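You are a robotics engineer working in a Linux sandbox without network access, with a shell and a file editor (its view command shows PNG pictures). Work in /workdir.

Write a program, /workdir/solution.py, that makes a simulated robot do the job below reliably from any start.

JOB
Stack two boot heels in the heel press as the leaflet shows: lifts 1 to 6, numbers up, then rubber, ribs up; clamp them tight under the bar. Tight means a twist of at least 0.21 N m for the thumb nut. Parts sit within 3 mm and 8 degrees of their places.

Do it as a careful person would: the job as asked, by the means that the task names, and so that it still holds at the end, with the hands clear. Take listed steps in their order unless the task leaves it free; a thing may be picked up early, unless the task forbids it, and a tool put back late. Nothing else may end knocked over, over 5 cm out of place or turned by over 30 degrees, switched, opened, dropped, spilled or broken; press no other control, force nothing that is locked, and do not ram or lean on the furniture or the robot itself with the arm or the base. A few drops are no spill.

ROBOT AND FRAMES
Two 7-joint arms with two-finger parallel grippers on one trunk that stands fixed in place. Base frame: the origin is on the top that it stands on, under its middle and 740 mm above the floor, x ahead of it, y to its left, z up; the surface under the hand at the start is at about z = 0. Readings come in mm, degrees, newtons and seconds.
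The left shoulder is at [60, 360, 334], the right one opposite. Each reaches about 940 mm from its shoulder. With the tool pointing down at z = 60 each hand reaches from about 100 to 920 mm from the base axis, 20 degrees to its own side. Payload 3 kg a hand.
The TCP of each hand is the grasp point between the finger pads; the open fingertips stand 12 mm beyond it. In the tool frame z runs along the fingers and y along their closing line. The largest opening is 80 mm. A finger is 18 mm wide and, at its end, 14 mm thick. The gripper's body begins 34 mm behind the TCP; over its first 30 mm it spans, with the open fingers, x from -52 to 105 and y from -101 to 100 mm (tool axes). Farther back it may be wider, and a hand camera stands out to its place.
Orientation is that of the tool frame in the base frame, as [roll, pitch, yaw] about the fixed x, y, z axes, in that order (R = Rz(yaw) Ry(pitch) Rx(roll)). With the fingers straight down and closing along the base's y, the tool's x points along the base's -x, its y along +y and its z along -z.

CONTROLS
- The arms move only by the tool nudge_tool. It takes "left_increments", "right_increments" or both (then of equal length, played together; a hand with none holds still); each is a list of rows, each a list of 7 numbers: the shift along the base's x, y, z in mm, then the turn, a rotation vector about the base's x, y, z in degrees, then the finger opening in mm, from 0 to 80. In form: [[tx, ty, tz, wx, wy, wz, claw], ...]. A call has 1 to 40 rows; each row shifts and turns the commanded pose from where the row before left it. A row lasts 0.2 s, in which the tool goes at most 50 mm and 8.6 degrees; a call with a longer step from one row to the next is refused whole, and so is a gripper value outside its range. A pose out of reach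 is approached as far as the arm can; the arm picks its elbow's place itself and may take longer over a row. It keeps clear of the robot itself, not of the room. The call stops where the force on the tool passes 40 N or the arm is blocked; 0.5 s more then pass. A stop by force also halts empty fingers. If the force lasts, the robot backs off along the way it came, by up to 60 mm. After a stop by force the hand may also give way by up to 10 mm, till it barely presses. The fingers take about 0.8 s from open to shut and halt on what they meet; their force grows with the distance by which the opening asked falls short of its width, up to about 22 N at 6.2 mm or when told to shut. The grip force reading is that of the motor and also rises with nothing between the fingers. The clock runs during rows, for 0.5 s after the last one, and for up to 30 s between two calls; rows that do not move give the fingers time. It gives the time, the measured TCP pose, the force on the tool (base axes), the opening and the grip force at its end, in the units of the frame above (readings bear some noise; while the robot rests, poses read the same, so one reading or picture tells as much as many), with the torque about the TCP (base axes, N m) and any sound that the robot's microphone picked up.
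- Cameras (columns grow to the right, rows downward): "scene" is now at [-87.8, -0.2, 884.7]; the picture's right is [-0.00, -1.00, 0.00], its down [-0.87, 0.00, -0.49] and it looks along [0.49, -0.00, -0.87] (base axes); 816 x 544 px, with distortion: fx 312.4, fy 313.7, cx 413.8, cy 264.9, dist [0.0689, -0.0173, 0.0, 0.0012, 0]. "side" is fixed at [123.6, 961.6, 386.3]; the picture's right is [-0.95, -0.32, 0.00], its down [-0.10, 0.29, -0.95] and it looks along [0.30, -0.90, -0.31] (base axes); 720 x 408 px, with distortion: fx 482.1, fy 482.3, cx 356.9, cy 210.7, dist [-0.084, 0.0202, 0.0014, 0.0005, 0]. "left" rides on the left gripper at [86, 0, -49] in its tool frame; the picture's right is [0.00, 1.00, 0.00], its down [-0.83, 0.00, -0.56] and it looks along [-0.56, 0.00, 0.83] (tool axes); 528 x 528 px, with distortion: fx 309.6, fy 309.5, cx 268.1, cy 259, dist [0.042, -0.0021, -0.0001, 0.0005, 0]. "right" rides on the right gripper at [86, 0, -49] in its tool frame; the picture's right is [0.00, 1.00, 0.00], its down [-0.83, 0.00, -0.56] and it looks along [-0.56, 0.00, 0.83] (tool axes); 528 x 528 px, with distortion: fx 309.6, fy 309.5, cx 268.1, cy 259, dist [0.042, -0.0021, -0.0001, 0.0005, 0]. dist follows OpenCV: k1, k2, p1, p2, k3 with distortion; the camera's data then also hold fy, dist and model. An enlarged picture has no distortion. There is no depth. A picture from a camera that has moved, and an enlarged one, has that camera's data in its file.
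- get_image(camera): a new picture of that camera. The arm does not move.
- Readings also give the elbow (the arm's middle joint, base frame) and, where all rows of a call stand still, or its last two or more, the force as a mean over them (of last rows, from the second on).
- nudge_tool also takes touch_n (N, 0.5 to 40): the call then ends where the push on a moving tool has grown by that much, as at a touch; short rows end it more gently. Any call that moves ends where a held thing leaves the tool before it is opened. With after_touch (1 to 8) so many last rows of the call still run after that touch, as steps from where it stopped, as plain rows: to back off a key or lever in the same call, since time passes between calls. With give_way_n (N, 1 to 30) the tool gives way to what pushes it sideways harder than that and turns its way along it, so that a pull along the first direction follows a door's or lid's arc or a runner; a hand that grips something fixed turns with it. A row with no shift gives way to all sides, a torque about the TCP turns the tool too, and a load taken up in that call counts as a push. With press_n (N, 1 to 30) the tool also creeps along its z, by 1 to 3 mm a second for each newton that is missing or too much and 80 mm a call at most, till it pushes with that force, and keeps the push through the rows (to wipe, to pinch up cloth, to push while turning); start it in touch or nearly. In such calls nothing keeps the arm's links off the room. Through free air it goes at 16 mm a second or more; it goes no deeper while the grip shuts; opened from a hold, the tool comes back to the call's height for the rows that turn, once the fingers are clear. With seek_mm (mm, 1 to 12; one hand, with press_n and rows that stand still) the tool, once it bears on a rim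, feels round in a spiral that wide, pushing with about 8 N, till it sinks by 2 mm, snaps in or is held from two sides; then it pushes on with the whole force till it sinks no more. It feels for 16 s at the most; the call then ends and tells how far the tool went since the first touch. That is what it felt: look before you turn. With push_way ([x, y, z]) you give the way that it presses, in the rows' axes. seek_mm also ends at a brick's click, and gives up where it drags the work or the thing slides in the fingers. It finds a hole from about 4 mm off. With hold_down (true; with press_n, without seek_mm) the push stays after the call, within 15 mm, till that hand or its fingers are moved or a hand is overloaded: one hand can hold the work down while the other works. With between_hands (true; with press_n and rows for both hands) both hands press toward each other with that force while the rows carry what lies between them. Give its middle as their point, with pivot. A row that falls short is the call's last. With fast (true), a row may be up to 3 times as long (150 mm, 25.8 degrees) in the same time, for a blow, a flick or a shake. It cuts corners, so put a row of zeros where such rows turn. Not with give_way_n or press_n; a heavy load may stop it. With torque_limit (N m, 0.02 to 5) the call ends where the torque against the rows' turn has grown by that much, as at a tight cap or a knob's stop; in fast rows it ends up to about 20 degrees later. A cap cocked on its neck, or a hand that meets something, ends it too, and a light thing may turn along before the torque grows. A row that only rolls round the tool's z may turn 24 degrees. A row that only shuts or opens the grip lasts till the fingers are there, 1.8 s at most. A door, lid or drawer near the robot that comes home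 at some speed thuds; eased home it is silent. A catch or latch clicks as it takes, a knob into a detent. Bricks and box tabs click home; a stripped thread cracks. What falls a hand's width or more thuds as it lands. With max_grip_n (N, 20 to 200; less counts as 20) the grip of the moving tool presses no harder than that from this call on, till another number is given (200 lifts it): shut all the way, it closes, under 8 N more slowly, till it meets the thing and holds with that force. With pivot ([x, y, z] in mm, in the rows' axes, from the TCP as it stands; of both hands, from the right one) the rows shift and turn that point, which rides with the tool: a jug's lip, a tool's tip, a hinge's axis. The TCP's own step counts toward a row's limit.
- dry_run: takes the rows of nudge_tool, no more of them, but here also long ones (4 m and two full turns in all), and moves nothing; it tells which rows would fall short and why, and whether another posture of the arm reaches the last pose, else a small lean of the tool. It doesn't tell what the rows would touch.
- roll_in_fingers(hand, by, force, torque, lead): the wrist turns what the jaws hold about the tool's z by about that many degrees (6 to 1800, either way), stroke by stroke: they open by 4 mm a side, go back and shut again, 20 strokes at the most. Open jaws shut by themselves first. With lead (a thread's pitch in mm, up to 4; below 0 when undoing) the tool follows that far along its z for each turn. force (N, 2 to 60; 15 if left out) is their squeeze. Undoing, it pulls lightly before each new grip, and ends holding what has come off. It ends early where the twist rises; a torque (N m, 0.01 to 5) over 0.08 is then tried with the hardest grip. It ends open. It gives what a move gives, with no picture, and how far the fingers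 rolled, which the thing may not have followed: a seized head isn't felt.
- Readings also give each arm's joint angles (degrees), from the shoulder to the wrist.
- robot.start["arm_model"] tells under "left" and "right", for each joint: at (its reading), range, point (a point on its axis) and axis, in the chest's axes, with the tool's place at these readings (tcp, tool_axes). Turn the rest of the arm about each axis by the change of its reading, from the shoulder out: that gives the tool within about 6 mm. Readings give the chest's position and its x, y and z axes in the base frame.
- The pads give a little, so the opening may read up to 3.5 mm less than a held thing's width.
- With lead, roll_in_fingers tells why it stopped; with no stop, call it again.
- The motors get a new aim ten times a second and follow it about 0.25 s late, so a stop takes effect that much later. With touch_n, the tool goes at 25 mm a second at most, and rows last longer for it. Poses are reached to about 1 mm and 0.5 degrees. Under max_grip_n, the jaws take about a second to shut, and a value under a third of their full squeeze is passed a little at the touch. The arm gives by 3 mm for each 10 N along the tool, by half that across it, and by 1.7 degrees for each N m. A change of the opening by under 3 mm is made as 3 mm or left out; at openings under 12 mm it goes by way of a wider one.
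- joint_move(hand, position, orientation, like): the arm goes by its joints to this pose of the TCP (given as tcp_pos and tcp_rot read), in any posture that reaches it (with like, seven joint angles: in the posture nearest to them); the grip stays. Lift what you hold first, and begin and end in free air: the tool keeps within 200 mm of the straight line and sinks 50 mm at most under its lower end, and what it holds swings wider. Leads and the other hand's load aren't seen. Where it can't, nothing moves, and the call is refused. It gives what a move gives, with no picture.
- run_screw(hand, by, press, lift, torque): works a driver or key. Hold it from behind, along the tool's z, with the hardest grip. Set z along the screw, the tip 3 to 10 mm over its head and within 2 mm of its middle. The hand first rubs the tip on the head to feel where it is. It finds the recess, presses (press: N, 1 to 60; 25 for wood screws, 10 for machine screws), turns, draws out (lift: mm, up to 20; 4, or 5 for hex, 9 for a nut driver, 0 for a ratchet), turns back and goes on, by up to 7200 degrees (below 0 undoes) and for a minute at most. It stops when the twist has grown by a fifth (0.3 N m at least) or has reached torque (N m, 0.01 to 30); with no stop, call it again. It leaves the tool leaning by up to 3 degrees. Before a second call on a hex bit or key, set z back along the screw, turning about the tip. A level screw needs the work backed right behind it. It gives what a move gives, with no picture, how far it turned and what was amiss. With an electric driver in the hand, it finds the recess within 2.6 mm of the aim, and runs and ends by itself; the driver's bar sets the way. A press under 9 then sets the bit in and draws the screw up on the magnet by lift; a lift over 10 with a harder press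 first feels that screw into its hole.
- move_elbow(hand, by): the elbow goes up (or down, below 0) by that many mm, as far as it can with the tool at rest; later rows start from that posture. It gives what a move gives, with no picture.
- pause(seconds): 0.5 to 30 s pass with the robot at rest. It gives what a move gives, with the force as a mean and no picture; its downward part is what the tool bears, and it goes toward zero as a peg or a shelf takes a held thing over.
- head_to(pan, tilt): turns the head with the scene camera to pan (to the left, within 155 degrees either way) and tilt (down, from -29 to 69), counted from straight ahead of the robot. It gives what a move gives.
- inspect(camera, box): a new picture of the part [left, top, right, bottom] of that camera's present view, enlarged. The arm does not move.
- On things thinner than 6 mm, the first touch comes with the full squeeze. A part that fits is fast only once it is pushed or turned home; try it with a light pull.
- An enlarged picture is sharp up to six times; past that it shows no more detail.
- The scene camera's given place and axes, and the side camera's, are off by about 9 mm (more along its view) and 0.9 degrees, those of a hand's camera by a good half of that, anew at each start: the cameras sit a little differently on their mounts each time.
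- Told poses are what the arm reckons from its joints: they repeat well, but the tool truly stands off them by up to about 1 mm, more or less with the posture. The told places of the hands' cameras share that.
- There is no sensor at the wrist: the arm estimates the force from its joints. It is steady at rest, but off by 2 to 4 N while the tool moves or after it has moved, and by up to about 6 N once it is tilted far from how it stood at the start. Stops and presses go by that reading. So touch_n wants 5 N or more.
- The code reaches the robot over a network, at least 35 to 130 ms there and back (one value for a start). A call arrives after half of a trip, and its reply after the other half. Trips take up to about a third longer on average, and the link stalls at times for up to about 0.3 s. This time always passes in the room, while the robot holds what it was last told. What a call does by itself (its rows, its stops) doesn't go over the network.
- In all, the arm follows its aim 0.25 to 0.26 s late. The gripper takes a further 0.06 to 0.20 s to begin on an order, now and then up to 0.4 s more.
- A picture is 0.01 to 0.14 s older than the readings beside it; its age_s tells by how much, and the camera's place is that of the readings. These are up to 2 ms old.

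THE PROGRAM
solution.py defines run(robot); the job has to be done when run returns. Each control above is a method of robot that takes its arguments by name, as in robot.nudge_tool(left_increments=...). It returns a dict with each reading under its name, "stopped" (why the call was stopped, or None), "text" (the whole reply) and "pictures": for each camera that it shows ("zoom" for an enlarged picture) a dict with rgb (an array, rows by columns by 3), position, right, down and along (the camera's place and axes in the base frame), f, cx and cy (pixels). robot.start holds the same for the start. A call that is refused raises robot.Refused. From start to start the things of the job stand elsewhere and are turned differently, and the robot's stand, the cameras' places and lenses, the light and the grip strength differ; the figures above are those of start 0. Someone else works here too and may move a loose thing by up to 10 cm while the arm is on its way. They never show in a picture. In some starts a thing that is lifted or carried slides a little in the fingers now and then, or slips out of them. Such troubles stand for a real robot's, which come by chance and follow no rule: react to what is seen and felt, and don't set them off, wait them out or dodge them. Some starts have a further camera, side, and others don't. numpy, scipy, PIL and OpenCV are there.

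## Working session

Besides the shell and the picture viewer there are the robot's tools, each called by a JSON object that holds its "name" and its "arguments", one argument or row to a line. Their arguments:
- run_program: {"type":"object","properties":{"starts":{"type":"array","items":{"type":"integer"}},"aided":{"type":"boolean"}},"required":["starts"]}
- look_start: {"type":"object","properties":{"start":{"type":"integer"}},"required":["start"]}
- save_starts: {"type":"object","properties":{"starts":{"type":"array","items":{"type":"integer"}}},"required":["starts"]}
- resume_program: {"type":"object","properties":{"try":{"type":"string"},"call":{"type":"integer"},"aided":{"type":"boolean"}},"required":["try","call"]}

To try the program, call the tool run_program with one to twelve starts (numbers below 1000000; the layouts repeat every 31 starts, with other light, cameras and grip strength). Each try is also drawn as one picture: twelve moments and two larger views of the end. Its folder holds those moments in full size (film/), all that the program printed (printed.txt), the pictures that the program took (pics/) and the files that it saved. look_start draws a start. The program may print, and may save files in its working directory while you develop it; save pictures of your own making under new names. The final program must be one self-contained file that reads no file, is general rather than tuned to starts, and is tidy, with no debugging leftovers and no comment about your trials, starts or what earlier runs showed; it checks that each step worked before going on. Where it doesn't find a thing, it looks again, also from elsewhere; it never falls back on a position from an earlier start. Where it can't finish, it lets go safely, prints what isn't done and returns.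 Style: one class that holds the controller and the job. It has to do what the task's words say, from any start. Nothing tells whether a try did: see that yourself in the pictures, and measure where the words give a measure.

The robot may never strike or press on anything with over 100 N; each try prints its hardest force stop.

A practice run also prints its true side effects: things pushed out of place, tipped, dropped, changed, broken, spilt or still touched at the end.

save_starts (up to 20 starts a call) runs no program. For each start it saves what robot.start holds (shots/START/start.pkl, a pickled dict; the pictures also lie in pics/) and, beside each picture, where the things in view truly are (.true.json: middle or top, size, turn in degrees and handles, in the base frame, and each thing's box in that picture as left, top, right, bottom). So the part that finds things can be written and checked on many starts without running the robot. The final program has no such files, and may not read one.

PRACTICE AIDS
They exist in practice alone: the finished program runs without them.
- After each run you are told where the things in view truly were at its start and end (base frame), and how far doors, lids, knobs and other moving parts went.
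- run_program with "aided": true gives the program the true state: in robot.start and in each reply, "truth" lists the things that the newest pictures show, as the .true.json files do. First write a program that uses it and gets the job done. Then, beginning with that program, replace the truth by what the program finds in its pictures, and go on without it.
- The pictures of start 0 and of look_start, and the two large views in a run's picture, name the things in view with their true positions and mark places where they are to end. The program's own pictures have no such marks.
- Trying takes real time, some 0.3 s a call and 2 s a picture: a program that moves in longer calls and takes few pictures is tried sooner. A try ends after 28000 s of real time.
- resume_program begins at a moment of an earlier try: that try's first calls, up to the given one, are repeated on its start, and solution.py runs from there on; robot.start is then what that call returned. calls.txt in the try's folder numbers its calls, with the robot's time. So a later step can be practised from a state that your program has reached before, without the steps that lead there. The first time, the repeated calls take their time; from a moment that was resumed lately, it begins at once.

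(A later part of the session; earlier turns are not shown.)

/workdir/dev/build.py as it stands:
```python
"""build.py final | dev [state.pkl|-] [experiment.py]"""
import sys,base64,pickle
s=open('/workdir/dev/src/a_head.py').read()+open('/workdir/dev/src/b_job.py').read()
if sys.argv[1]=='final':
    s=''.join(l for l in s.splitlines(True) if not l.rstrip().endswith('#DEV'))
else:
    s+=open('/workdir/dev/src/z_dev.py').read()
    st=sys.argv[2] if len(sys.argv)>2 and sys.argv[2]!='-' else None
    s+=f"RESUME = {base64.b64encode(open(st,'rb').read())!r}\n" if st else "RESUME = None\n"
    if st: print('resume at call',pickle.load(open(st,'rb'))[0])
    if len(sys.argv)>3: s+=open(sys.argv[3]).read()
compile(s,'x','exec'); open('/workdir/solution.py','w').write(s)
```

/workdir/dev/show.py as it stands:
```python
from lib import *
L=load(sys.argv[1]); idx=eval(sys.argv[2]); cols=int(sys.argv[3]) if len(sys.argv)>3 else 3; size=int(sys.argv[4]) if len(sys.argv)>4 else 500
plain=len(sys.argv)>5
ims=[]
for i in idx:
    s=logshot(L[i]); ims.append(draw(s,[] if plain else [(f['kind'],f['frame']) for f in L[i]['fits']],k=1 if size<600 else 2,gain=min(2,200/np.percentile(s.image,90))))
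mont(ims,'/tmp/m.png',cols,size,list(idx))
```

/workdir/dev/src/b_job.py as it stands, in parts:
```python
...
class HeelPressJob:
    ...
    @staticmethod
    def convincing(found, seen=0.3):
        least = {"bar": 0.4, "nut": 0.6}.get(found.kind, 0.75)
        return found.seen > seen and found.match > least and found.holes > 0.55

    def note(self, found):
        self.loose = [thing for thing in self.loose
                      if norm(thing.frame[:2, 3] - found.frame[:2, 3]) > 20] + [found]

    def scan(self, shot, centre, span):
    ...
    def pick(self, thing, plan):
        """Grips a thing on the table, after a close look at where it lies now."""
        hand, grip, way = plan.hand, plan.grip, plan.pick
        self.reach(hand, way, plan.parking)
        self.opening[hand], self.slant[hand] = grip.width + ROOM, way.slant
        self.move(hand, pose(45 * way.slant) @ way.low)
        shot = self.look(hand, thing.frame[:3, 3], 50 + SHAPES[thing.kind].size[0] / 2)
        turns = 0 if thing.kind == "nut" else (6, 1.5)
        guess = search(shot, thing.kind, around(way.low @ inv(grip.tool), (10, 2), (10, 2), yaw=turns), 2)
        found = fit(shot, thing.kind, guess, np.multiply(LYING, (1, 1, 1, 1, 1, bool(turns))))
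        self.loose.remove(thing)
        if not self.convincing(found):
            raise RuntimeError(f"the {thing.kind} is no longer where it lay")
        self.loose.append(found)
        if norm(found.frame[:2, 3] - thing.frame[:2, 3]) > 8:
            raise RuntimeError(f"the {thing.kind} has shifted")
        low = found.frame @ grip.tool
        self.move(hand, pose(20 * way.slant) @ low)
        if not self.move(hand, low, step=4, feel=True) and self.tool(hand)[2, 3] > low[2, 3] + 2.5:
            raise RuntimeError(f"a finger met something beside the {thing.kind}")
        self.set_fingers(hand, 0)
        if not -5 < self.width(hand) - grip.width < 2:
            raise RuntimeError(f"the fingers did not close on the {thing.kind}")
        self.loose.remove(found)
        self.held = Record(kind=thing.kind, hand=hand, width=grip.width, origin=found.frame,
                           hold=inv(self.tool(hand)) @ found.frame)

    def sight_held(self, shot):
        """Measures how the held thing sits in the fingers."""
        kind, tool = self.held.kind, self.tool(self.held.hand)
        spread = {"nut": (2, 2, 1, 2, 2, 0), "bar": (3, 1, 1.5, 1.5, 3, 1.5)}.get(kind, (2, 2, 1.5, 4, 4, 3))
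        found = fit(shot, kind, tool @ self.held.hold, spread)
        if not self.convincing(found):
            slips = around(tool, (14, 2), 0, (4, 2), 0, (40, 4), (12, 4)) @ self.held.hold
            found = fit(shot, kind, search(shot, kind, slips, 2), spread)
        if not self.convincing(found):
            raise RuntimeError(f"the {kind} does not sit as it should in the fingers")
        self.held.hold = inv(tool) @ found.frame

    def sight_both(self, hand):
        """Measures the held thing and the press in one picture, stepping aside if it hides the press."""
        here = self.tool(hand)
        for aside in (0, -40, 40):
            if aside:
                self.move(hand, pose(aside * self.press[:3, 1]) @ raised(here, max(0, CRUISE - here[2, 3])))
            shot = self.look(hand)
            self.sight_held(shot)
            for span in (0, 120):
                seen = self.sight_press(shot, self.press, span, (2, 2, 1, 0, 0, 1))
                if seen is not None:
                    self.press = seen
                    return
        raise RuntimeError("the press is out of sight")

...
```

```bash
cd /workdir/dev; python3 - <<'EOF'
s=open('src/b_job.py').read()
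s=s.replace("self.loose.remove(thing)","self.forget(thing.frame)").replace("self.loose.remove(found)","self.forget(found.frame)")
s=s.replace('''    def note(self, found):
        self.loose = [thing for thing in self.loose
                      if norm(thing.frame[:2, 3] - found.frame[:2, 3]) > 20] + [found]
''','''    def forget(self, frame):
        self.loose = [thing for thing in self.loose if norm(thing.frame[:2, 3] - frame[:2, 3]) > 20]

    def note(self, found):
        self.forget(found.frame)
        self.loose.append(found)
''')
open('src/b_job.py','w').write(s)
EOF
cut -c1-190 ../runs/009_start0/notes.txt | awk '!/fit#/ || /press|bar/ || /holes (1.00|0.9)/' | head -90; python3 build.py dev
```

```text
[1]     nudge l t2 [458.4 490.5 389.3] q [-17 -25  -1 136   0  69 -18]  F [ 0.6 -0.5 -1.2] w 80.10 
[2]     nudge r t4 [638.2  27.8 389.7] q [30 27  6 73 -3 80 35]  F [-1.7 -0.7 -0.3] w 80.10 
[3]     joint l t6 [297.3 778.4 339.9] q [-77 -12  17 130   0  62 -20] [ 3.  0. -3. -0. -0.  0.  0.] F [ 0.4  0.3 -2.4] w 80.10 
[4]     joint r t9 [ 584.2 -512.4  395. ] q [-23  -3   5 113   7  69   6] [ 9.  0. -8. -0. -0. -0.  0.] F [ 0.8 -1.1  0. ] w 80.10 
[5]     joint r t11 [ 297.2 -778.6  340.2] q [-77 -12  17 130  -1  62 -20] [ 3.  0. -3. -0. -1.  0.  0.] F [ 0.9 -0.4 -1.1] w 80.10 
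[7]   fit#1 press at [231.4 106.7   0.5] d [-0.5  1.   0.5  0.5  0.8  0.6] seen 1.00 match 0.97 holes 0.00
[9]     joint l t15 [450.8 578.7 376.7] q [-29 -19   4 133 -10  67 -25] [ 1.  0. -1.  0. -0.  0. -0.] F [ 0.4 -1.4 -1.7] w 80.10 
[10]     joint l t19 [242.9 125.9 168.8] q [ 70 -25 -18 170 -26  41 -45] [-2.  1.  2.  0.  1. -0. -1.] F [ 0.4 -0.9 -0.3] w 80.10 
[11]     nudge l t20 [243.3 126.  169. ] q [ 70 -25 -18 170 -26  41 -45]  F [ 0.2 -0.8 -0.4] w 80.10 
[12]   fit#3 press at [229.2 102.2   6.9] d [-4.3  2.3  6.9 -0.2  0.6  0. ] seen 1.00 match 0.95 holes 0.00
[13]     joint l t22 [248.7 100.8 169.8] q [ 46 -10   2 155  14  58  19] [-2. -0.  2.  0.  0. -0. -0.] F [-2.3  1.3 -2.1] w 80.10 
[14]     nudge l t24 [248.7 100.9 169.8] q [ 46 -10   2 155  14  58  19]  F [-2.2  1.2 -2. ] w 80.10 
[15]   fit#4 press at [230.2  91.3   7.6] d [-0.5 -1.2  7.6  0.2 -0.4  1.3] seen 0.97 match 0.97 holes 0.00
[16]     joint l t26 [227.   84.  169.3] q [ 12 -36  56 169  61  40  94] [-2. -1.  2. -0.  2.  1. -1.] F [ 0.  -1.   0.5] w 80.10 
[17]     nudge l t28 [227.   84.  169.2] q [ 12 -36  56 169  61  40  94]  F [-0.4 -0.8  0.2] w 80.10 
[18]   fit#5 press at [238.7  93.3   7.4] d [ 5.3  0.9  7.4  0.8 -0.   0.1] seen 0.91 match 0.98 holes 0.00
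[19]     joint l t30 [447.8 308.5 232.1] q [-37 -21  46 149  16  54  33] [ 2.  1. -2. -0. -1. -0.  1.] F [-0.2 -0.1  0.3] w 80.10 
[20]     joint l t33 [299.1 777.  340.1] q [-77 -12  17 130   0  62 -20] [ 3.  0. -3.  0. -0.  0.  0.] F [-0.8  0.1  0.2] w 80.10 
[21]     joint r t36 [ 439.2 -343.7  378.8] q [-13 -35  15 145   4  66 -85] [ 2.  0. -1.  0. -1. -0.  1.] F [ 0.9 -0.6  0.6] w 80.10 
[22]     joint r t39 [243.6 115.4 171.1] q [  55    6   14  142   -8   23 -165] [ 1. -0. -1. -0. -0.  0.  0.] F [1.2 1.7 1.3] w 80.10 
[23]     nudge r t40 [243.9 115.4 171.2] q [  55    6   14  142   -8   23 -165]  F [1.1 1.8 1.4] w 80.10 
[24]   fit#6 press at [230.5  98.8  -5.5] d [ 1.6 -0.8 -5.5  0.2  0.2  0.3] seen 0.98 match 0.94 holes 0.00
[25]     joint r t47 [212.1  97.3 171.4] q [ 70   5  -1 138  14  41  58] [ 1.  0. -2. -0.  0.  0. -0.] F [ 1.5  0.2 -1.6] w 80.10 
[26]     nudge r t48 [212.2  97.3 171.4] q [ 70   5  -1 138  14  41  58]  F [ 1.5  0.2 -1.6] w 80.10 
[27]   fit#7 press at [231.2  94.7  -5.3] d [ 0.5  3.3 -5.3  0.2 -0.3 -0.7] seen 1.00 match 0.91 holes 0.00
[28]     joint r t51 [244.2  78.5 171.1] q [ 64   6   5 137 -12  45 -42] [-1.  0.  1. -0.  0.  0. -0.] F [-1.4 -0.2  0.6] w 80.10 
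[29]     nudge r t52 [244.   78.7 170.9] q [ 64   6   5 137 -12  45 -42]  F [-1.2 -0.4  0.6] w 80.10 
[30]   fit#8 press at [234.2  97.4  -5.3] d [-2.5 -3.1 -5.3  0.8  0.2  0.4] seen 0.99 match 0.93 holes 0.00
[31]     joint r t56 [ 607.4 -228.5  406.9] q [ -3  -9  17 122  -4  49 -28] [ 1.  0. -1. -0. -0.  0.  0.] F [0.6 1.5 1. ] w 80.10 
[32]     joint r t59 [ 297.6 -778.3  340.1] q [-77 -12  17 130  -1  62 -19] [ 3.  0. -3. -0. -1.  0.  1.] F [ 2.  -0.9 -0.9] w 80.10 
[33]   fit#9 press at [230.6 106.4   2.4] d [-0.2 -0.5  2.4  0.   0.  -0.4] seen 1.00 match 0.96 holes 0.00
[35]   fit#11 bar at [355.3 109.8  -0. ] d [-0.5  1.5 -0.   0.  -0.   0.5] seen 1.00 match 0.67 holes 0.96
[36]   fit#12 lift 3 at [ 239.8 -172.2   -0. ] d [-0.7 -0.3 -0.  -0.  -0.  -0.1] seen 1.00 match 0.99 holes 1.00
[36]   fit#12 rubber at [ 315.3 -167.7   -0. ] d [ 0.7 -0.6 -0.  -0.   0.  -4.8] seen 1.00 match 0.99 holes 1.00
[36]   fit#12 lift 2 at [ 412.5 -128.8    0. ] d [ 2.3 -0.8  0.   0.   0.  -5.2] seen 0.52 match 0.38 holes 0.92
[36]   fit#12 lift 2 at [318.7 -85.6  -0. ] d [-1.6  0.4 -0.  -0.   0.   3.6] seen 1.00 match 0.61 holes 1.00
[36]   fit#12 lift 4 at [315.7 -85.1  -0. ] d [ 0.1 -0.3 -0.  -0.   0.  -4.2] seen 1.00 match 0.99 holes 1.00
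[36]   fit#12 lift 2 at [197.4 -75.8  -0. ] d [-0.9 -1.  -0.  -0.   0.   2.5] seen 1.00 match 0.98 holes 1.00
[37]   fit#13 lift 4 at [315.7 -85.1  -0. ] d [ 0.2 -0.3 -0.  -0.   0.  -4.3] seen 1.00 match 1.00 holes 1.00
[37]   fit#13 lift 2 at [197.5 -75.8  -0. ] d [-0.9 -1.  -0.  -0.   0.   2.6] seen 1.00 match 0.99 holes 1.00
[37]   fit#13 lift 2 at [333.1 277.6   0. ] d [-0.9  0.9  0.   0.   0.   4.2] seen 1.00 match 0.97 holes 1.00
[37]   fit#13 lift 2 at [223.9 281.2   0. ] d [-0.2 -0.1  0.  -0.   0.  -1.8] seen 1.00 match 0.40 holes 1.00
[37]   fit#13 lift 4 at [221.  281.3   0. ] d [-0.3  1.   0.   0.   0.  -1.8] seen 1.00 match 0.95 holes 1.00
[38]   fit#14 lift 2 at [333.2 277.7   0. ] d [-1.   1.   0.   0.   0.   4.2] seen 1.00 match 0.97 holes 1.00
[38]   fit#14 lift 2 at [223.9 281.3   0. ] d [-0.3 -0.1  0.  -0.   0.  -1.8] seen 1.00 match 0.46 holes 1.00
[38]   fit#14 lift 4 at [220.9 281.3   0. ] d [-0.3  1.   0.   0.   0.  -1.8] seen 1.00 match 0.98 holes 1.00
[38]   fit#14 lift 1 at [208.4 397.6   0. ] d [-0.5  0.5  0.   0.   0.   3.4] seen 1.00 match 0.95 holes 1.00
[38]   fit#14 lift 3 at [318.9 410.3  -0. ] d [ 0.6  1.  -0.  -0.   0.   0.1] seen 1.00 match 0.54 holes 0.96
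[38]   fit#14 lift 5 at [316.1 411.   -0. ] d [ 0.   0.1 -0.  -0.   0.  -0.4] seen 1.00 match 0.98 holes 1.00
[39]   fit#15 lift 1 at [ 427.1 -217.2   -0. ] d [-0.2 -1.  -0.  -0.   0.   0. ] seen 1.00 match 0.99 holes 1.00
[39]   fit#15 lift 3 at [ 239.7 -172.3   -0. ] d [-0.6 -0.5 -0.  -0.  -0.  -0.4] seen 0.71 match 0.99 holes 1.00
[39]   fit#15 rubber at [ 315.3 -167.7   -0. ] d [ 0.8 -0.6 -0.  -0.  -0.  -5. ] seen 1.00 match 0.97 holes 0.92
[39]   fit#15 lift 2 at [ 419.8 -133.6   -0. ] d [ 0.5 -0.3 -0.   0.   0.   0.9] seen 1.00 match 0.32 holes 1.00
[39]   fit#15 lift 4 at [ 416.9 -134.7   -0. ] d [-0.2  0.9 -0.  -0.   0.   1.5] seen 1.00 match 0.53 holes 1.00
[39]   fit#15 lift 6 at [ 413.9 -134.8   -0. ] d [-0.2 -0.1 -0.  -0.   0.   1.2] seen 1.00 match 0.99 holes 1.00
[39]   fit#15 lift 4 at [315.8 -85.2  -0. ] d [ 0.2 -0.2 -0.  -0.   0.  -4.2] seen 1.00 match 0.99 holes 1.00
[39]   fit#15 lift 5 at [461.3  -5.1  -0. ] d [ 0.4 -0.6 -0.  -0.  -0.  -1.3] seen 1.00 match 0.97 holes 1.00
[40]   fit#16 lift 4 at [315.8 -85.1  -0. ] d [ 0.1 -0.2 -0.  -0.   0.  -4.1] seen 1.00 match 0.99 holes 1.00
[40]   fit#16 lift 5 at [461.3  -5.1  -0. ] d [ 0.3 -0.6 -0.  -0.  -0.  -1.4] seen 1.00 match 0.97 holes 1.00
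[40]   fit#16 nut at [436.6 120.9  -0. ] d [ 0.6 -0.1 -0.   0.  -0.   0.1] seen 1.00 match 0.97 holes 1.00
[40]   fit#16 nut at [497.9 147.1  -0. ] d [-0.1  0.1 -0.   0.  -0.  -0.1] seen 1.00 match 0.95 holes 1.00
[40]   fit#16 rubber at [442.9 186.3  -0. ] d [ 0.6 -1.1 -0.  -0.   0.   0.6] seen 1.00 match 0.97 holes 1.00
[40]   fit#16 lift 4 at [466.8 262.6   0. ] d [ 0.2  0.9  0.  -0.   0.  -1.4] seen 1.00 match 0.57 holes 0.96
[40]   fit#16 lift 6 at [464.1 263.7   0. ] d [-0.7 -0.   0.  -0.   0.  -1.7] seen 1.00 match 0.95 holes 1.00
[40]   fit#16 lift 2 at [333.2 277.7   0. ] d [-0.9  1.   0.   0.   0.   4.2] seen 1.00 match 0.97 holes 1.00
[41]   fit#17 rubber at [442.9 186.3  -0. ] d [ 0.6 -1.1 -0.  -0.   0.   0.8] seen 1.00 match 0.97 holes 1.00
[41]   fit#17 lift 4 at [466.9 262.7   0. ] d [ 0.1  1.   0.  -0.   0.  -1.3] seen 1.00 match 0.52 holes 1.00
[41]   fit#17 lift 6 at [464.1 263.7  -0. ] d [ 1.3  0.4 -0.   0.   0.  -1.7] seen 1.00 match 0.99 holes 1.00
[41]   fit#17 lift 2 at [333.2 277.7   0. ] d [-0.9  1.   0.   0.   0.   4.2] seen 1.00 match 0.97 holes 1.00
[41]   fit#17 lift 3 at [425.9 361.7  -0. ] d [ 1.2 -0.5 -0.   0.  -0.  -2.2] seen 1.00 match 0.97 holes 1.00
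[41]   fit#17 lift 3 at [318.9 410.2   0. ] d [ 0.7  1.   0.  -0.   0.  -0.3] seen 1.00 match 0.52 holes 0.96
[41]   fit#17 lift 5 at [316. 411.  -0.] d [-0.   0.  -0.   0.   0.  -0.5] seen 1.00 match 0.97 holes 1.00
[42] checkpoint 0
[42] plan lift 1 1 [ 427.06 -217.25] right 1.60 0 True [ 23.51  23.51 -87.75]
[43]     joint r t80 [ 484.1 -105.   338.6] q [ 19  -6  10 123   5  69   3] [-4. -0.  4. -0.  0. -0. -0.] F [-0.3 -1.6  1. ] w 80.10 
[44]     joint r t82 [ 487.6 -187.7  132.8] q [ 21  20   1 122  -2  69  -2] [-1.  0.  1. -0. -0.  0.  0.] F [-0.8 -1.3  1.3] w 80.10 
[45]     nudge r t84 [ 450.  -205.4   61.5] q [ 21  23   1 130  -3  56  -1]  F [ 1.5 -1.6 -0.3] w 65.00 
[46]   fit#19 lift 1 at [ 425.3 -219.5   -0. ] d [-0.8 -0.6 -0.   0.  -0.   1.3] seen 1.00 match 0.98 holes 1.00
```

{"name": "run_program", "arguments": {
  "starts": [0]
}}

```text
start 0: the program ran to its end; ended at 108 s after 59 calls; force stops 0; side effects: heel lift1b is still touched; picture: runs/010_start0/film.png
truly, at the start (base frame, mm): heel press middle [232.0, 97.0, 44.0], turned -98.0 degrees; heel lift middle [211.0, 397.0, 4.0], turned -77.0 degrees; heel lift middle [426.0, -219.0, 4.0], turned -65.0 degrees; heel lift middle [197.0, -75.0, 4.0], turned -110.0 degrees; heel lift middle [335.0, 277.0, 4.0], turned -100.0 degrees; heel lift middle [238.0, -172.0, 4.0], turned -104.0 degrees; heel lift middle [428.0, 360.0, 4.0], turned -75.0 degrees; heel lift middle [315.0, -86.0, 4.0], turned -101.0 degrees; heel lift middle [223.0, 281.0, 4.0], turned -90.0 degrees; heel lift middle [461.0, -7.0, 4.0], turned -114.0 degrees; heel lift middle [318.0, 409.0, 4.0], turned -97.0 degrees; heel lift middle [465.0, 262.0, 4.0], turned -106.0 degrees; heel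 lift middle [413.0, -136.0, 4.0], turned -79.0 degrees; rubber top piece middle [444.0, 185.0, 3.0], turned -88.0 degrees; rubber top piece middle [314.0, -169.0, 3.0], turned -101.0 degrees; clamp bar middle [356.0, 109.0, 6.0], turned -78.0 degrees
truly, at the end (base frame, mm): heel press middle [232.0, 97.0, 44.0], turned -98.0 degrees; heel lift middle [211.0, 397.0, 4.0], turned -77.0 degrees; heel lift middle [232.0, 55.0, 18.0], turned -98.0 degrees; heel lift middle [197.0, -75.0, 4.0], turned -110.0 degrees; heel lift middle [335.0, 277.0, 4.0], turned -100.0 degrees; heel lift middle [238.0, -172.0, 4.0], turned -104.0 degrees; heel lift middle [428.0, 360.0, 4.0], turned -75.0 degrees; heel lift middle [315.0, -86.0, 4.0], turned -101.0 degrees; heel lift middle [223.0, 281.0, 4.0], turned -90.0 degrees; heel lift middle [461.0, -7.0, 4.0], turned -114.0 degrees; heel lift middle [318.0, 409.0, 4.0], turned -97.0 degrees; heel lift middle [465.0, 262.0, 4.0], turned -106.0 degrees; heel lift middle [413.0, -136.0, 4.0], turned -79.0 degrees; rubber top piece middle [444.0, 185.0, 3.0], turned -88.0 degrees; rubber top piece middle [314.0, -169.0, 3.0], turned -101.0 degrees; clamp bar middle [356.0, 109.0, 6.0], turned -78.0 degrees
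Traceback (most recent call last):
  File "solution.py", line 1166, in run
    (EXPERIMENT or HeelPressJob.run)(job)
    ~~~~~~~~~~~~~~~~~~~~~~~~~~~~~~~~^^^^^
  File "solution.py", line 1108, in run
    self.fit_part(seat)
    ~~~~~~~~~~~~~^^^^^^
  File "solution.py", line 1084, in fit_part
    self.thread(seat, plan)
    ~~~~~~~~~~~^^^^^^^^^^^^
  File "solution.py", line 1054, in thread
    self.sight_held(self.look(hand))
    ~~~~~~~~~~~~~~~^^^^^^^^^^^^^^^^^
  File "solution.py", line 995, in sight_held
    raise RuntimeError(f"the {kind} does not sit as it should in the fingers")
RuntimeError: the lift 1 does not sit as it should in the fingers

calls 59 pictures 23 real 94
```

```bash
cd /workdir/dev; sed -n '/checkpoint 0/,$p' ../runs/010_start0/notes.txt | cut -c1-170; python3 show.py 010 "[19,20,21,22]" 2 590
```

```text
[42] checkpoint 0
[42] plan lift 1 1 [ 426.9  -216.81] right 1.60 0 True [ 23.51  23.51 -87.75]
[43]     joint r t80 [ 591.2 -317.9  408.4] q [  2  -7   0 117  10  67  -3] [-0.  0.  0. -0.  0.  0. -0.] F [-0.9 -0.9  0.4] w 80.10 
[44]     joint r t82 [ 487.1 -187.3  133.6] q [ 21  20   1 122  -2  69  -2] [-1. -0.  1.  0. -0.  0.  0.] F [-0.2 -1.8  1.2] w 80.10 
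[45]     nudge r t85 [ 450.7 -205.6   60.5] q [ 21  24   1 130  -3  56  -2]  F [-0.8 -1.2 -0.8] w 65.00 
[46]   fit#19 lift 1 at [ 425. -219.   -0.] d [-0.8 -0.7 -0.   0.  -0.   1.3] seen 1.00 match 0.98 holes 1.00
[47]     nudge r t86 [ 435.2 -213.8   36.4] q [ 21  25   1 133  -3  52  -1]  F [ 0.2  0.8 -1.1] w 65.00 
[48]     nudge r t88 [ 425.7 -218.9   15.9] q [ 21  27   1 134  -3  48  -1]  F [ 0.1 -0.4 -0.6] w 65.00 
[49]     nudge r t90 [ 425.7 -218.9   15.9] q [ 21  27   1 134  -3  48  -1]  F [ 0.1 -0.4 -0.4] w 56.60 
[50]     nudge r t93 [ 487.4 -188.9  134.7] q [ 21  19   2 122  -2  69  -2]  F [ 0.2  0.1 -0.2] w 56.60 
[51]     joint r t95 [230.5  55.4 131.8] q [ 39  11  20 138  32  49  42] [-3.  0.  3.  0. -1. -0.  1.] F [ 3.  -0.3 -0.6] w 56.60 
[52]     nudge r t95 [231.1  55.  131.8] q [ 39  11  20 138  32  49  42]  F [ 3.1 -0.3 -0.6] w 56.60 
[53]   fit#20 lift 1 at [230.1  55.2 116.1] d [ 0.1 -0.4  0.2  0.4  0.2  0. ] seen 1.00 match 0.91 holes 0.81
[53]   fit#20 press at [231.7  97.4   0.3] d [-0.3 -0.1  0.3  0.  -0.  -0. ] seen 0.65 match 0.90 holes 0.00
[54]     nudge r t97 [232.8  54.5  91. ] q [ 43  17  17 137  34  44  39]  F [ 1.6 -1.2 -0.3] w 56.60 
[55]   fit#21 lift 1 at [232.   54.6  75.1] d [ 0.1  0.3 -0.2 -0.2 -0.1 -0. ] seen 1.00 match 0.90 holes 0.92
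[55]   fit#21 press at [231.6  97.5   0.2] d [-0.1 -0.  -0.1  0.   0.  -0. ] seen 0.57 match 0.90 holes 0.00
[56]     nudge r t98 [232.   55.4  85.7] q [ 43  18  17 137  34  44  38]  F [ 1.4 -0.6  0.4] w 56.60 
[57]     nudge r t100 [232.1  55.5  80.7] q [ 43  19  17 137  33  42  38]  F [ 1.4 -0.3  0.2] w 56.60 
[58]     nudge r t108 [232.5  55.3  29.9] q [ 43  27  17 135  34  37  36]  F [-0.8 -1.7  2.6] w 56.60 
[59]   fit#22 lift 1 at [230.4  55.3  14.9] d [ 0.3 -1.2  0.9  1.9  1.   0. ] seen 0.99 match 0.92 holes 0.31
[59]   fit#22 lift 1 at [230.4  55.3  14.9] d [ 0.3 -0.6 -0.  -2.1  0.9 -0. ] seen 0.99 match 0.91 holes 0.27
```

View /tmp/m.png

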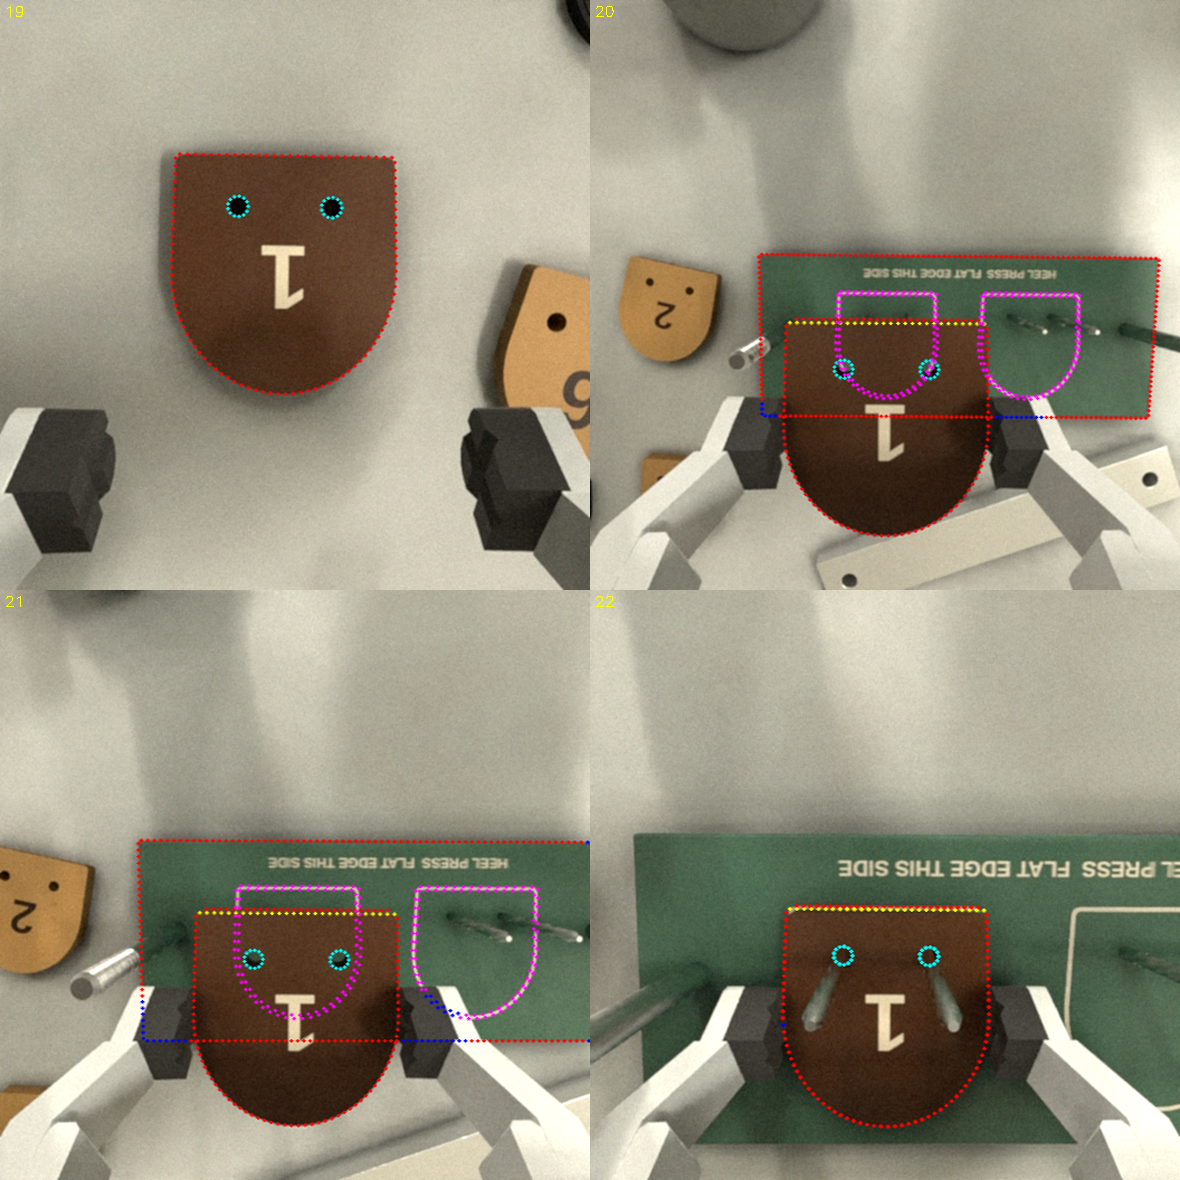

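```bash
cd /workdir/dev; python3 - <<'EOF'
s=open('src/b_job.py').read()
s=s.replace('''    def convincing(found, seen=0.3):
        least = {"bar": 0.4, "nut": 0.6}.get(found.kind, 0.75)
        return found.seen > seen and found.match > least and found.holes > 0.55''','''    def convincing(found, seen=0.3, holes=0.55):
        least = {"bar": 0.4, "nut": 0.6}.get(found.kind, 0.75)
        return found.seen > seen and found.match > least and found.holes >= holes''')
a=s.index('    def sight_held('); b=s.index('    def sight_both(')
s=s[:a]+s[a:b].replace("self.convincing(found)","self.convincing(found, holes=0)")+s[b:]
open('src/b_job.py','w').write(s)
EOF
python3 build.py dev
```

```text
(no output)
```

{"name": "run_program", "arguments": {
  "starts": [0]
}}

```text
start 0: the program ran to its end; ended at 194 s after 107 calls; force stops 0; side effects: none; picture: runs/011_start0/film.png
truly, at the start (base frame, mm): heel press middle [232.0, 97.0, 44.0], turned -98.0 degrees; heel lift middle [211.0, 397.0, 4.0], turned -77.0 degrees; heel lift middle [426.0, -219.0, 4.0], turned -65.0 degrees; heel lift middle [197.0, -75.0, 4.0], turned -110.0 degrees; heel lift middle [335.0, 277.0, 4.0], turned -100.0 degrees; heel lift middle [238.0, -172.0, 4.0], turned -104.0 degrees; heel lift middle [428.0, 360.0, 4.0], turned -75.0 degrees; heel lift middle [315.0, -86.0, 4.0], turned -101.0 degrees; heel lift middle [223.0, 281.0, 4.0], turned -90.0 degrees; heel lift middle [461.0, -7.0, 4.0], turned -114.0 degrees; heel lift middle [318.0, 409.0, 4.0], turned -97.0 degrees; heel lift middle [465.0, 262.0, 4.0], turned -106.0 degrees; heel lift middle [413.0, -136.0, 4.0], turned -79.0 degrees; rubber top piece middle [444.0, 185.0, 3.0], turned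 -88.0 degrees; rubber top piece middle [314.0, -169.0, 3.0], turned -101.0 degrees; clamp bar middle [356.0, 109.0, 6.0], turned -78.0 degrees
truly, at the end (base frame, mm): heel press middle [232.0, 97.0, 44.0], turned -98.0 degrees; heel lift middle [243.0, 139.0, 18.0], turned -98.0 degrees; heel lift middle [232.0, 55.0, 18.0], turned -98.0 degrees; heel lift middle [230.0, 56.0, 25.0], turned -98.0 degrees; heel lift middle [317.0, 332.0, 4.0], turned -104.0 degrees; heel lift middle [238.0, -172.0, 4.0], turned -104.0 degrees; heel lift middle [428.0, 360.0, 4.0], turned -75.0 degrees; heel lift middle [315.0, -86.0, 4.0], turned -101.0 degrees; heel lift middle [223.0, 281.0, 4.0], turned -90.0 degrees; heel lift middle [461.0, -7.0, 4.0], turned -114.0 degrees; heel lift middle [318.0, 409.0, 4.0], turned -97.0 degrees; heel lift middle [465.0, 262.0, 4.0], turned -106.0 degrees; heel lift middle [413.0, -136.0, 4.0], turned -79.0 degrees; rubber top piece middle [444.0, 185.0, 3.0], turned -88.0 degrees; rubber top piece middle [314.0, -169.0, 3.0], turned -101.0 degrees; clamp bar middle [356.0, 109.0, 6.0], turned -78.0 degrees
Traceback (most recent call last):
  File "solution.py", line 1166, in run
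    (EXPERIMENT or HeelPressJob.run)(job)
    ~~~~~~~~~~~~~~~~~~~~~~~~~~~~~~~~^^^^^
  File "solution.py", line 1108, in run
    self.fit_part(seat)
    ~~~~~~~~~~~~~^^^^^^
  File "solution.py", line 1082, in fit_part
    self.pick(thing, plan)
    ~~~~~~~~~^^^^^^^^^^^^^
  File "solution.py", line 971, in pick
    raise RuntimeError(f"the {thing.kind} is no longer where it lay")
RuntimeError: the lift 2 is no longer where it lay

calls 107 pictures 35 real 174
```

```bash
cd /workdir/dev; sed -n '/checkpoint 0/,$p' ../runs/011_start0/notes.txt | cut -c1-170 | sed -n '16,200p'; python3 show.py 011 "[23,24,25,26,27,28,32,33,34]" 3 500
```

```text
[55]   fit#21 lift 1 at [231.6  55.3  75.9] d [-0.1 -0.1  0.2  0.   0.1  0.1] seen 0.98 match 0.96 holes 0.96
[55]   fit#21 press at [231.7  97.3   0.5] d [-0.  -0.3  0.2  0.   0.   0. ] seen 0.57 match 0.81 holes 0.00
[56]     nudge r t100 [232.1  55.5  85.4] q [ 41  19  18 137  33  44  39]  F [ 0.5 -0.6 -0.1] w 56.60 
[57]     nudge r t101 [231.   55.7  81.4] q [ 41  19  18 137  33  43  38]  F [ 1.4 -1.   0.9] w 56.60 
[58]     nudge r t109 [231.6  55.4  30.6] q [ 42  27  18 135  34  37  36]  F [ 0.1 -1.4  0.6] w 56.60 
[59]   fit#22 lift 1 at [230.4  55.1  14.8] d [ 0.  -0.7  0.5  1.4  0.4  0.2] seen 0.98 match 0.94 holes 0.50
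[59] thread [ 0.02 -0.94  0.31] [1.3  0.55 0.07] 0.00
[60]     nudge r t111 [231.6  55.4  30.6] q [ 42  28  18 135  34  37  36]  F [ 0.3 -1.7 -0.6] w 64.70 
[61]     nudge r t113 [231.5  55.4 134.3] q [ 40  11  19 138  32  50  41]  F [1.1 0.  1. ] w 64.70 
[62]   fit#23 press at [232.   97.3   0.5] d [-0.1  0.3 -0.1  0.  -0.   0. ] seen 0.73 match 0.86 holes 0.00
[62]   fit#23 lift 1 at [231.9  55.3  14.2] d [-0.3  0.3 -0.3  0.4  0.2  0.3] seen 1.00 match 0.98 holes 0.62
[62] seated lift 1 [-0.35  0.27 -0.29] [0.4  0.22 0.31] 0.98
[62] checkpoint 1
[62] plan lift 1 -1 [208.43 397.65] left 7.63 0 True [ 32.85  32.85 -85.58]
[63]     joint r t118 [ 601.4 -498.9  418.1] q [-19 -10   3 122   7  51   7] [ 2.  0. -2. -0. -0.  0. -0.] F [-0.4  1.4  2.1] w 64.70 
[64]     joint r t120 [ 297.8 -778.7  339.8] q [-78 -12  18 130   0  62 -20] [ 2.  0. -2.  0. -0. -0.  0.] F [ 1.8  1.7 -0.3] w 64.70 
[65]     joint l t125 [386.  440.   95.6] q [ 43  29 -58 137  29  75 -23] [-2. -2.  2.  0. -2. -1.  2.] F [-0.4 -0.2  0. ] w 80.10 
[66]     joint l t127 [311.1 422.3 133.2] q [ 80  54 -86 149  42  88 -40] [-0. -3. -0.  0. -2. -2.  2.] F [-1.5  1.  -2. ] w 80.10 
[67]     nudge l t129 [247.8 406.6  61.9] q [ 80  53 -73 159  53  78 -43]  F [-1.2 -0.2 -3.3] w 65.00 
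[68]   fit#24 lift 1 at [211.4 396.5  -0. ] d [-0.2  0.7 -0.   0.   0.   0. ] seen 1.00 match 0.94 holes 0.92
[69]     nudge l t130 [228.6 400.9  36.2] q [ 78  53 -67 160  59  74 -44]  F [-1.9  0.2 -1.3] w 65.00 
[70]     nudge l t133 [211.4 396.4  15.5] q [ 77  54 -61 161  64  72 -45]  F [-0.6 -0.8 -0.6] w 65.00 
[71]     nudge l t134 [211.4 396.4  15.5] q [ 77  54 -61 161  64  72 -45]  F [-0.7 -0.8 -0.5] w 56.60 
[72]     nudge l t137 [315.4 421.8 135.4] q [ 79  53 -86 148  41  88 -39]  F [-1.5 -1.  -1.6] w 56.60 
[73]     joint l t140 [436.5 147.6 173. ] q [ 58  21 -36 120  22  85 -19] [-3. -1.  3.  0. -1. -0.  1.] F [-2.6 -0.7 -0.9] w 56.60 
[74]     joint l t142 [242.7 138.7 132.9] q [ 34   1   5 152  22  66  15] [ 3. -0. -3.  0. -0. -0.  0.] F [ 0.3 -0.5 -1. ] w 56.60 
[75]     nudge l t143 [242.9 138.6 132.9] q [ 34   1   4 152  22  66  15]  F [ 0.4 -0.3 -1.1] w 56.60 
[76]   fit#25 lift 1 at [242.  138.4 117.2] d [ 0.4 -0.9 -0.2  0.5  0.2 -0.2] seen 0.86 match 0.92 holes 0.88
[76]   fit#25 press at [232.8  97.7  -0.8] d [-0.5  0.7 -1.2  0.   0.   0.2] seen 0.32 match 0.90 holes 0.00
[77]     nudge l t144 [243.3 138.7  89.9] q [ 34   9   5 152  24  60  13]  F [-1.9  0.5 -1.6] w 56.60 
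[78]   fit#26 lift 1 at [242.9 138.3  74. ] d [ 0.1  0.6 -0.2 -0.2 -0.  -0.1] seen 0.86 match 0.95 holes 1.00
[78]   fit#26 press at [233.   97.3  -0.8] d [ 0.3  0.2 -0.1  0.   0.   0.1] seen 0.22 match 0.92 holes 0.00
[79]     nudge l t146 [243.4 138.9  84.1] q [ 34  10   5 152  24  59  13]  F [-2.9  0.3 -1.6] w 56.60 
[80]     nudge l t147 [243.5 139.1  79.3] q [ 34  10   5 152  24  58  12]  F [-2.7 -0.4 -1.3] w 56.60 
[81]     nudge l t155 [243.8 138.3  30. ] q [ 34  20   6 149  26  51  10]  F [-0.3  0.  -0.4] w 56.60 stopped in row 35 (left hand): the force on the tool changed by as m
[82]   fit#27 lift 1 at [243.4 138.2  13.9] d [-0.3  0.  -0.2  0.8  0.1  0. ] seen 0.87 match 0.90 holes 0.69
[82] thread [0.18 0.3  0.77] [ 0.65  0.06 -0.2 ] 0.00
[83]     nudge l t156 [243.7 138.3  29.9] q [ 34  20   6 149  26  51  10]  F [-0.1  0.  -0.9] w 64.70 
[84]     nudge l t159 [243.9 138.2 134.1] q [ 33   1   5 152  22  67  15]  F [-1.1 -0.9 -2.5] w 64.70 
[85]   fit#28 press at [233.4  97.7  -0.7] d [-0.4  0.3  0.1  0.   0.  -0.2] seen 0.43 match 0.92 holes 0.00
[85]   fit#28 lift 1 at [243.9 138.6  13.9] d [ 0.1  0.3  0.7 -0.4  0.2  0.2] seen 1.00 match 0.99 holes 0.73
[85] seated lift 1 [0.07 0.26 0.66] [-0.36  0.23  0.24] 0.99
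[85] checkpoint 2
[85] plan lift 2 1 [197.53 -75.67] left 1.67 0 True [ 23.51  23.51 -87.75]
[86]     joint l t161 [260.8 -97.7 132.8] q [ 53  22   7 120  19  63  29] [-2. -0.  2.  0. -1. -0.  1.] F [-2.1  0.5 -0.7] w 64.70 
[87]     nudge l t163 [222.6 -84.2  62. ] q [ 55  27   9 126  21  52  28]  F [-2.2 -1.6 -0.8] w 61.60 
[88]   fit#29 lift 2 at [196.6 -75.7  -0. ] d [ 0.4 -0.8 -0.  -0.   0.  -0. ] seen 1.00 match 0.98 holes 1.00
[89]     nudge l t164 [207.3 -79.8  35.7] q [ 55  29  10 127  22  48  27]  F [-0.3 -0.6  0.4] w 61.60 
[90]     nudge l t167 [196.4 -75.1  16.2] q [ 56  31  11 128  23  45  27]  F [-1.8  2.4 -1. ] w 61.60 
[91]     nudge l t169 [196.4 -75.1  16.2] q [ 56  31  11 128  23  45  27]  F [-1.9  2.3 -0.9] w 54.00 
[92]     nudge l t172 [261.9 -98.6 134.7] q [ 54  21   6 120  19  64  29]  F [-1.9  1.1 -0.7] w 54.00 
[93]     joint l t173 [231.2  56.1 132.4] q [ 61   1  -8 150  26  54  25] [-3.  0.  3.  0. -0. -0.  0.] F [ 0.2  1.4 -0.9] w 54.00 
[94]     nudge l t174 [231.4  56.1 132.2] q [ 60   1  -8 150  26  54  25]  F [ 0.3  1.  -1.3] w 54.00 
[95]   fit#30 lift 2 at [232.   55.4 115.8] d [ 0.1  0.3 -0.2  0.4  0.2 -0.1] seen 0.98 match 0.96 holes 1.00
[95]   fit#30 press at [232.5  97.2   0.4] d [ 0.5 -0.8  1.1  0.   0.   0. ] seen 0.46 match 0.92 holes 0.00
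[96]     nudge l t176 [230.2  55.6  92.3] q [ 60   8  -7 150  31  49  20]  F [ 0.5  0.3 -0.6] w 54.00 
[97]   fit#31 lift 2 at [230.5  54.6  75.8] d [ 0.2 -0.2 -0.1  0.  -0.  -0.1] seen 0.98 match 0.96 holes 1.00
[97]   fit#31 press at [232.   97.4   0.6] d [-0.1 -0.5  0.3  0.   0.   0.1] seen 0.27 match 0.95 holes 0.00
[98]     nudge l t177 [230.3  56.4  86.2] q [ 60   9  -7 150  31  48  19]  F [ 0.5 -0.8 -2. ] w 54.00 
[99]     nudge l t178 [230.1  56.3  80.8] q [ 60  10  -7 150  32  47  19]  F [-0.9  0.2 -0.2] w 54.00 
[100]     nudge l t185 [229.6  55.5  37.7] q [ 59  18  -5 148  37  42  14]  F [-0.3  1.3 -1. ] w 54.00 
[101]   fit#32 lift 2 at [229.1  54.9  21.7] d [-0.2 -0.8  0.5  2.2  0.6  0.2] seen 0.98 match 0.95 holes 0.23
[101] thread [ 0.54 -1.03  0.05] [2.14 0.5  0.01] 0.00
[102]     nudge l t187 [229.6  55.5  37.7] q [ 59  18  -5 148  37  42  14]  F [-0.4  1.2 -0.8] w 61.90 
[103]     nudge l t189 [229.6  56.  134.7] q [ 59   0  -6 151  27  54  25]  F [-2.8 -0.7 -0.5] w 61.90 
[104]   fit#33 press at [232.3  97.2   0.3] d [ 0.1  0.3 -0.3  0.   0.  -0. ] seen 0.49 match 0.94 holes 0.00
[104]   fit#33 lift 2 at [230.5  55.3  21.2] d [-0.2 -0.  -0.2 -0.3  0.   0.1] seen 1.00 match 1.00 holes 0.69
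[104] seated lift 2 [-0.21 -0.01 -0.18] [-0.31  0.03  0.11] 1.00
[104] checkpoint 3
[104] plan lift 2 -1 [333.2  277.72] left 1.99 0 True [ 23.51  23.51 -87.75]
[105]     joint l t192 [399.8 266.8 133. ] q [ 13   5   1 144   3  61   3] [ 2. -0. -2.  0.  0. -0. -0.] F [-0.2 -2.3 -1.7] w 61.90 
[106]     nudge l t193 [358.7 273.   61.4] q [ 13  12   2 151   3  48   2]  F [-1.7  0.8  1.1] w 61.90 
[107]   fit#34 lift 2 at [323.3 272.6   0. ] d [ 0.8  1.   0.  -0.  -0.  -3.5] seen 1.00 match 0.09 holes 0.00
```

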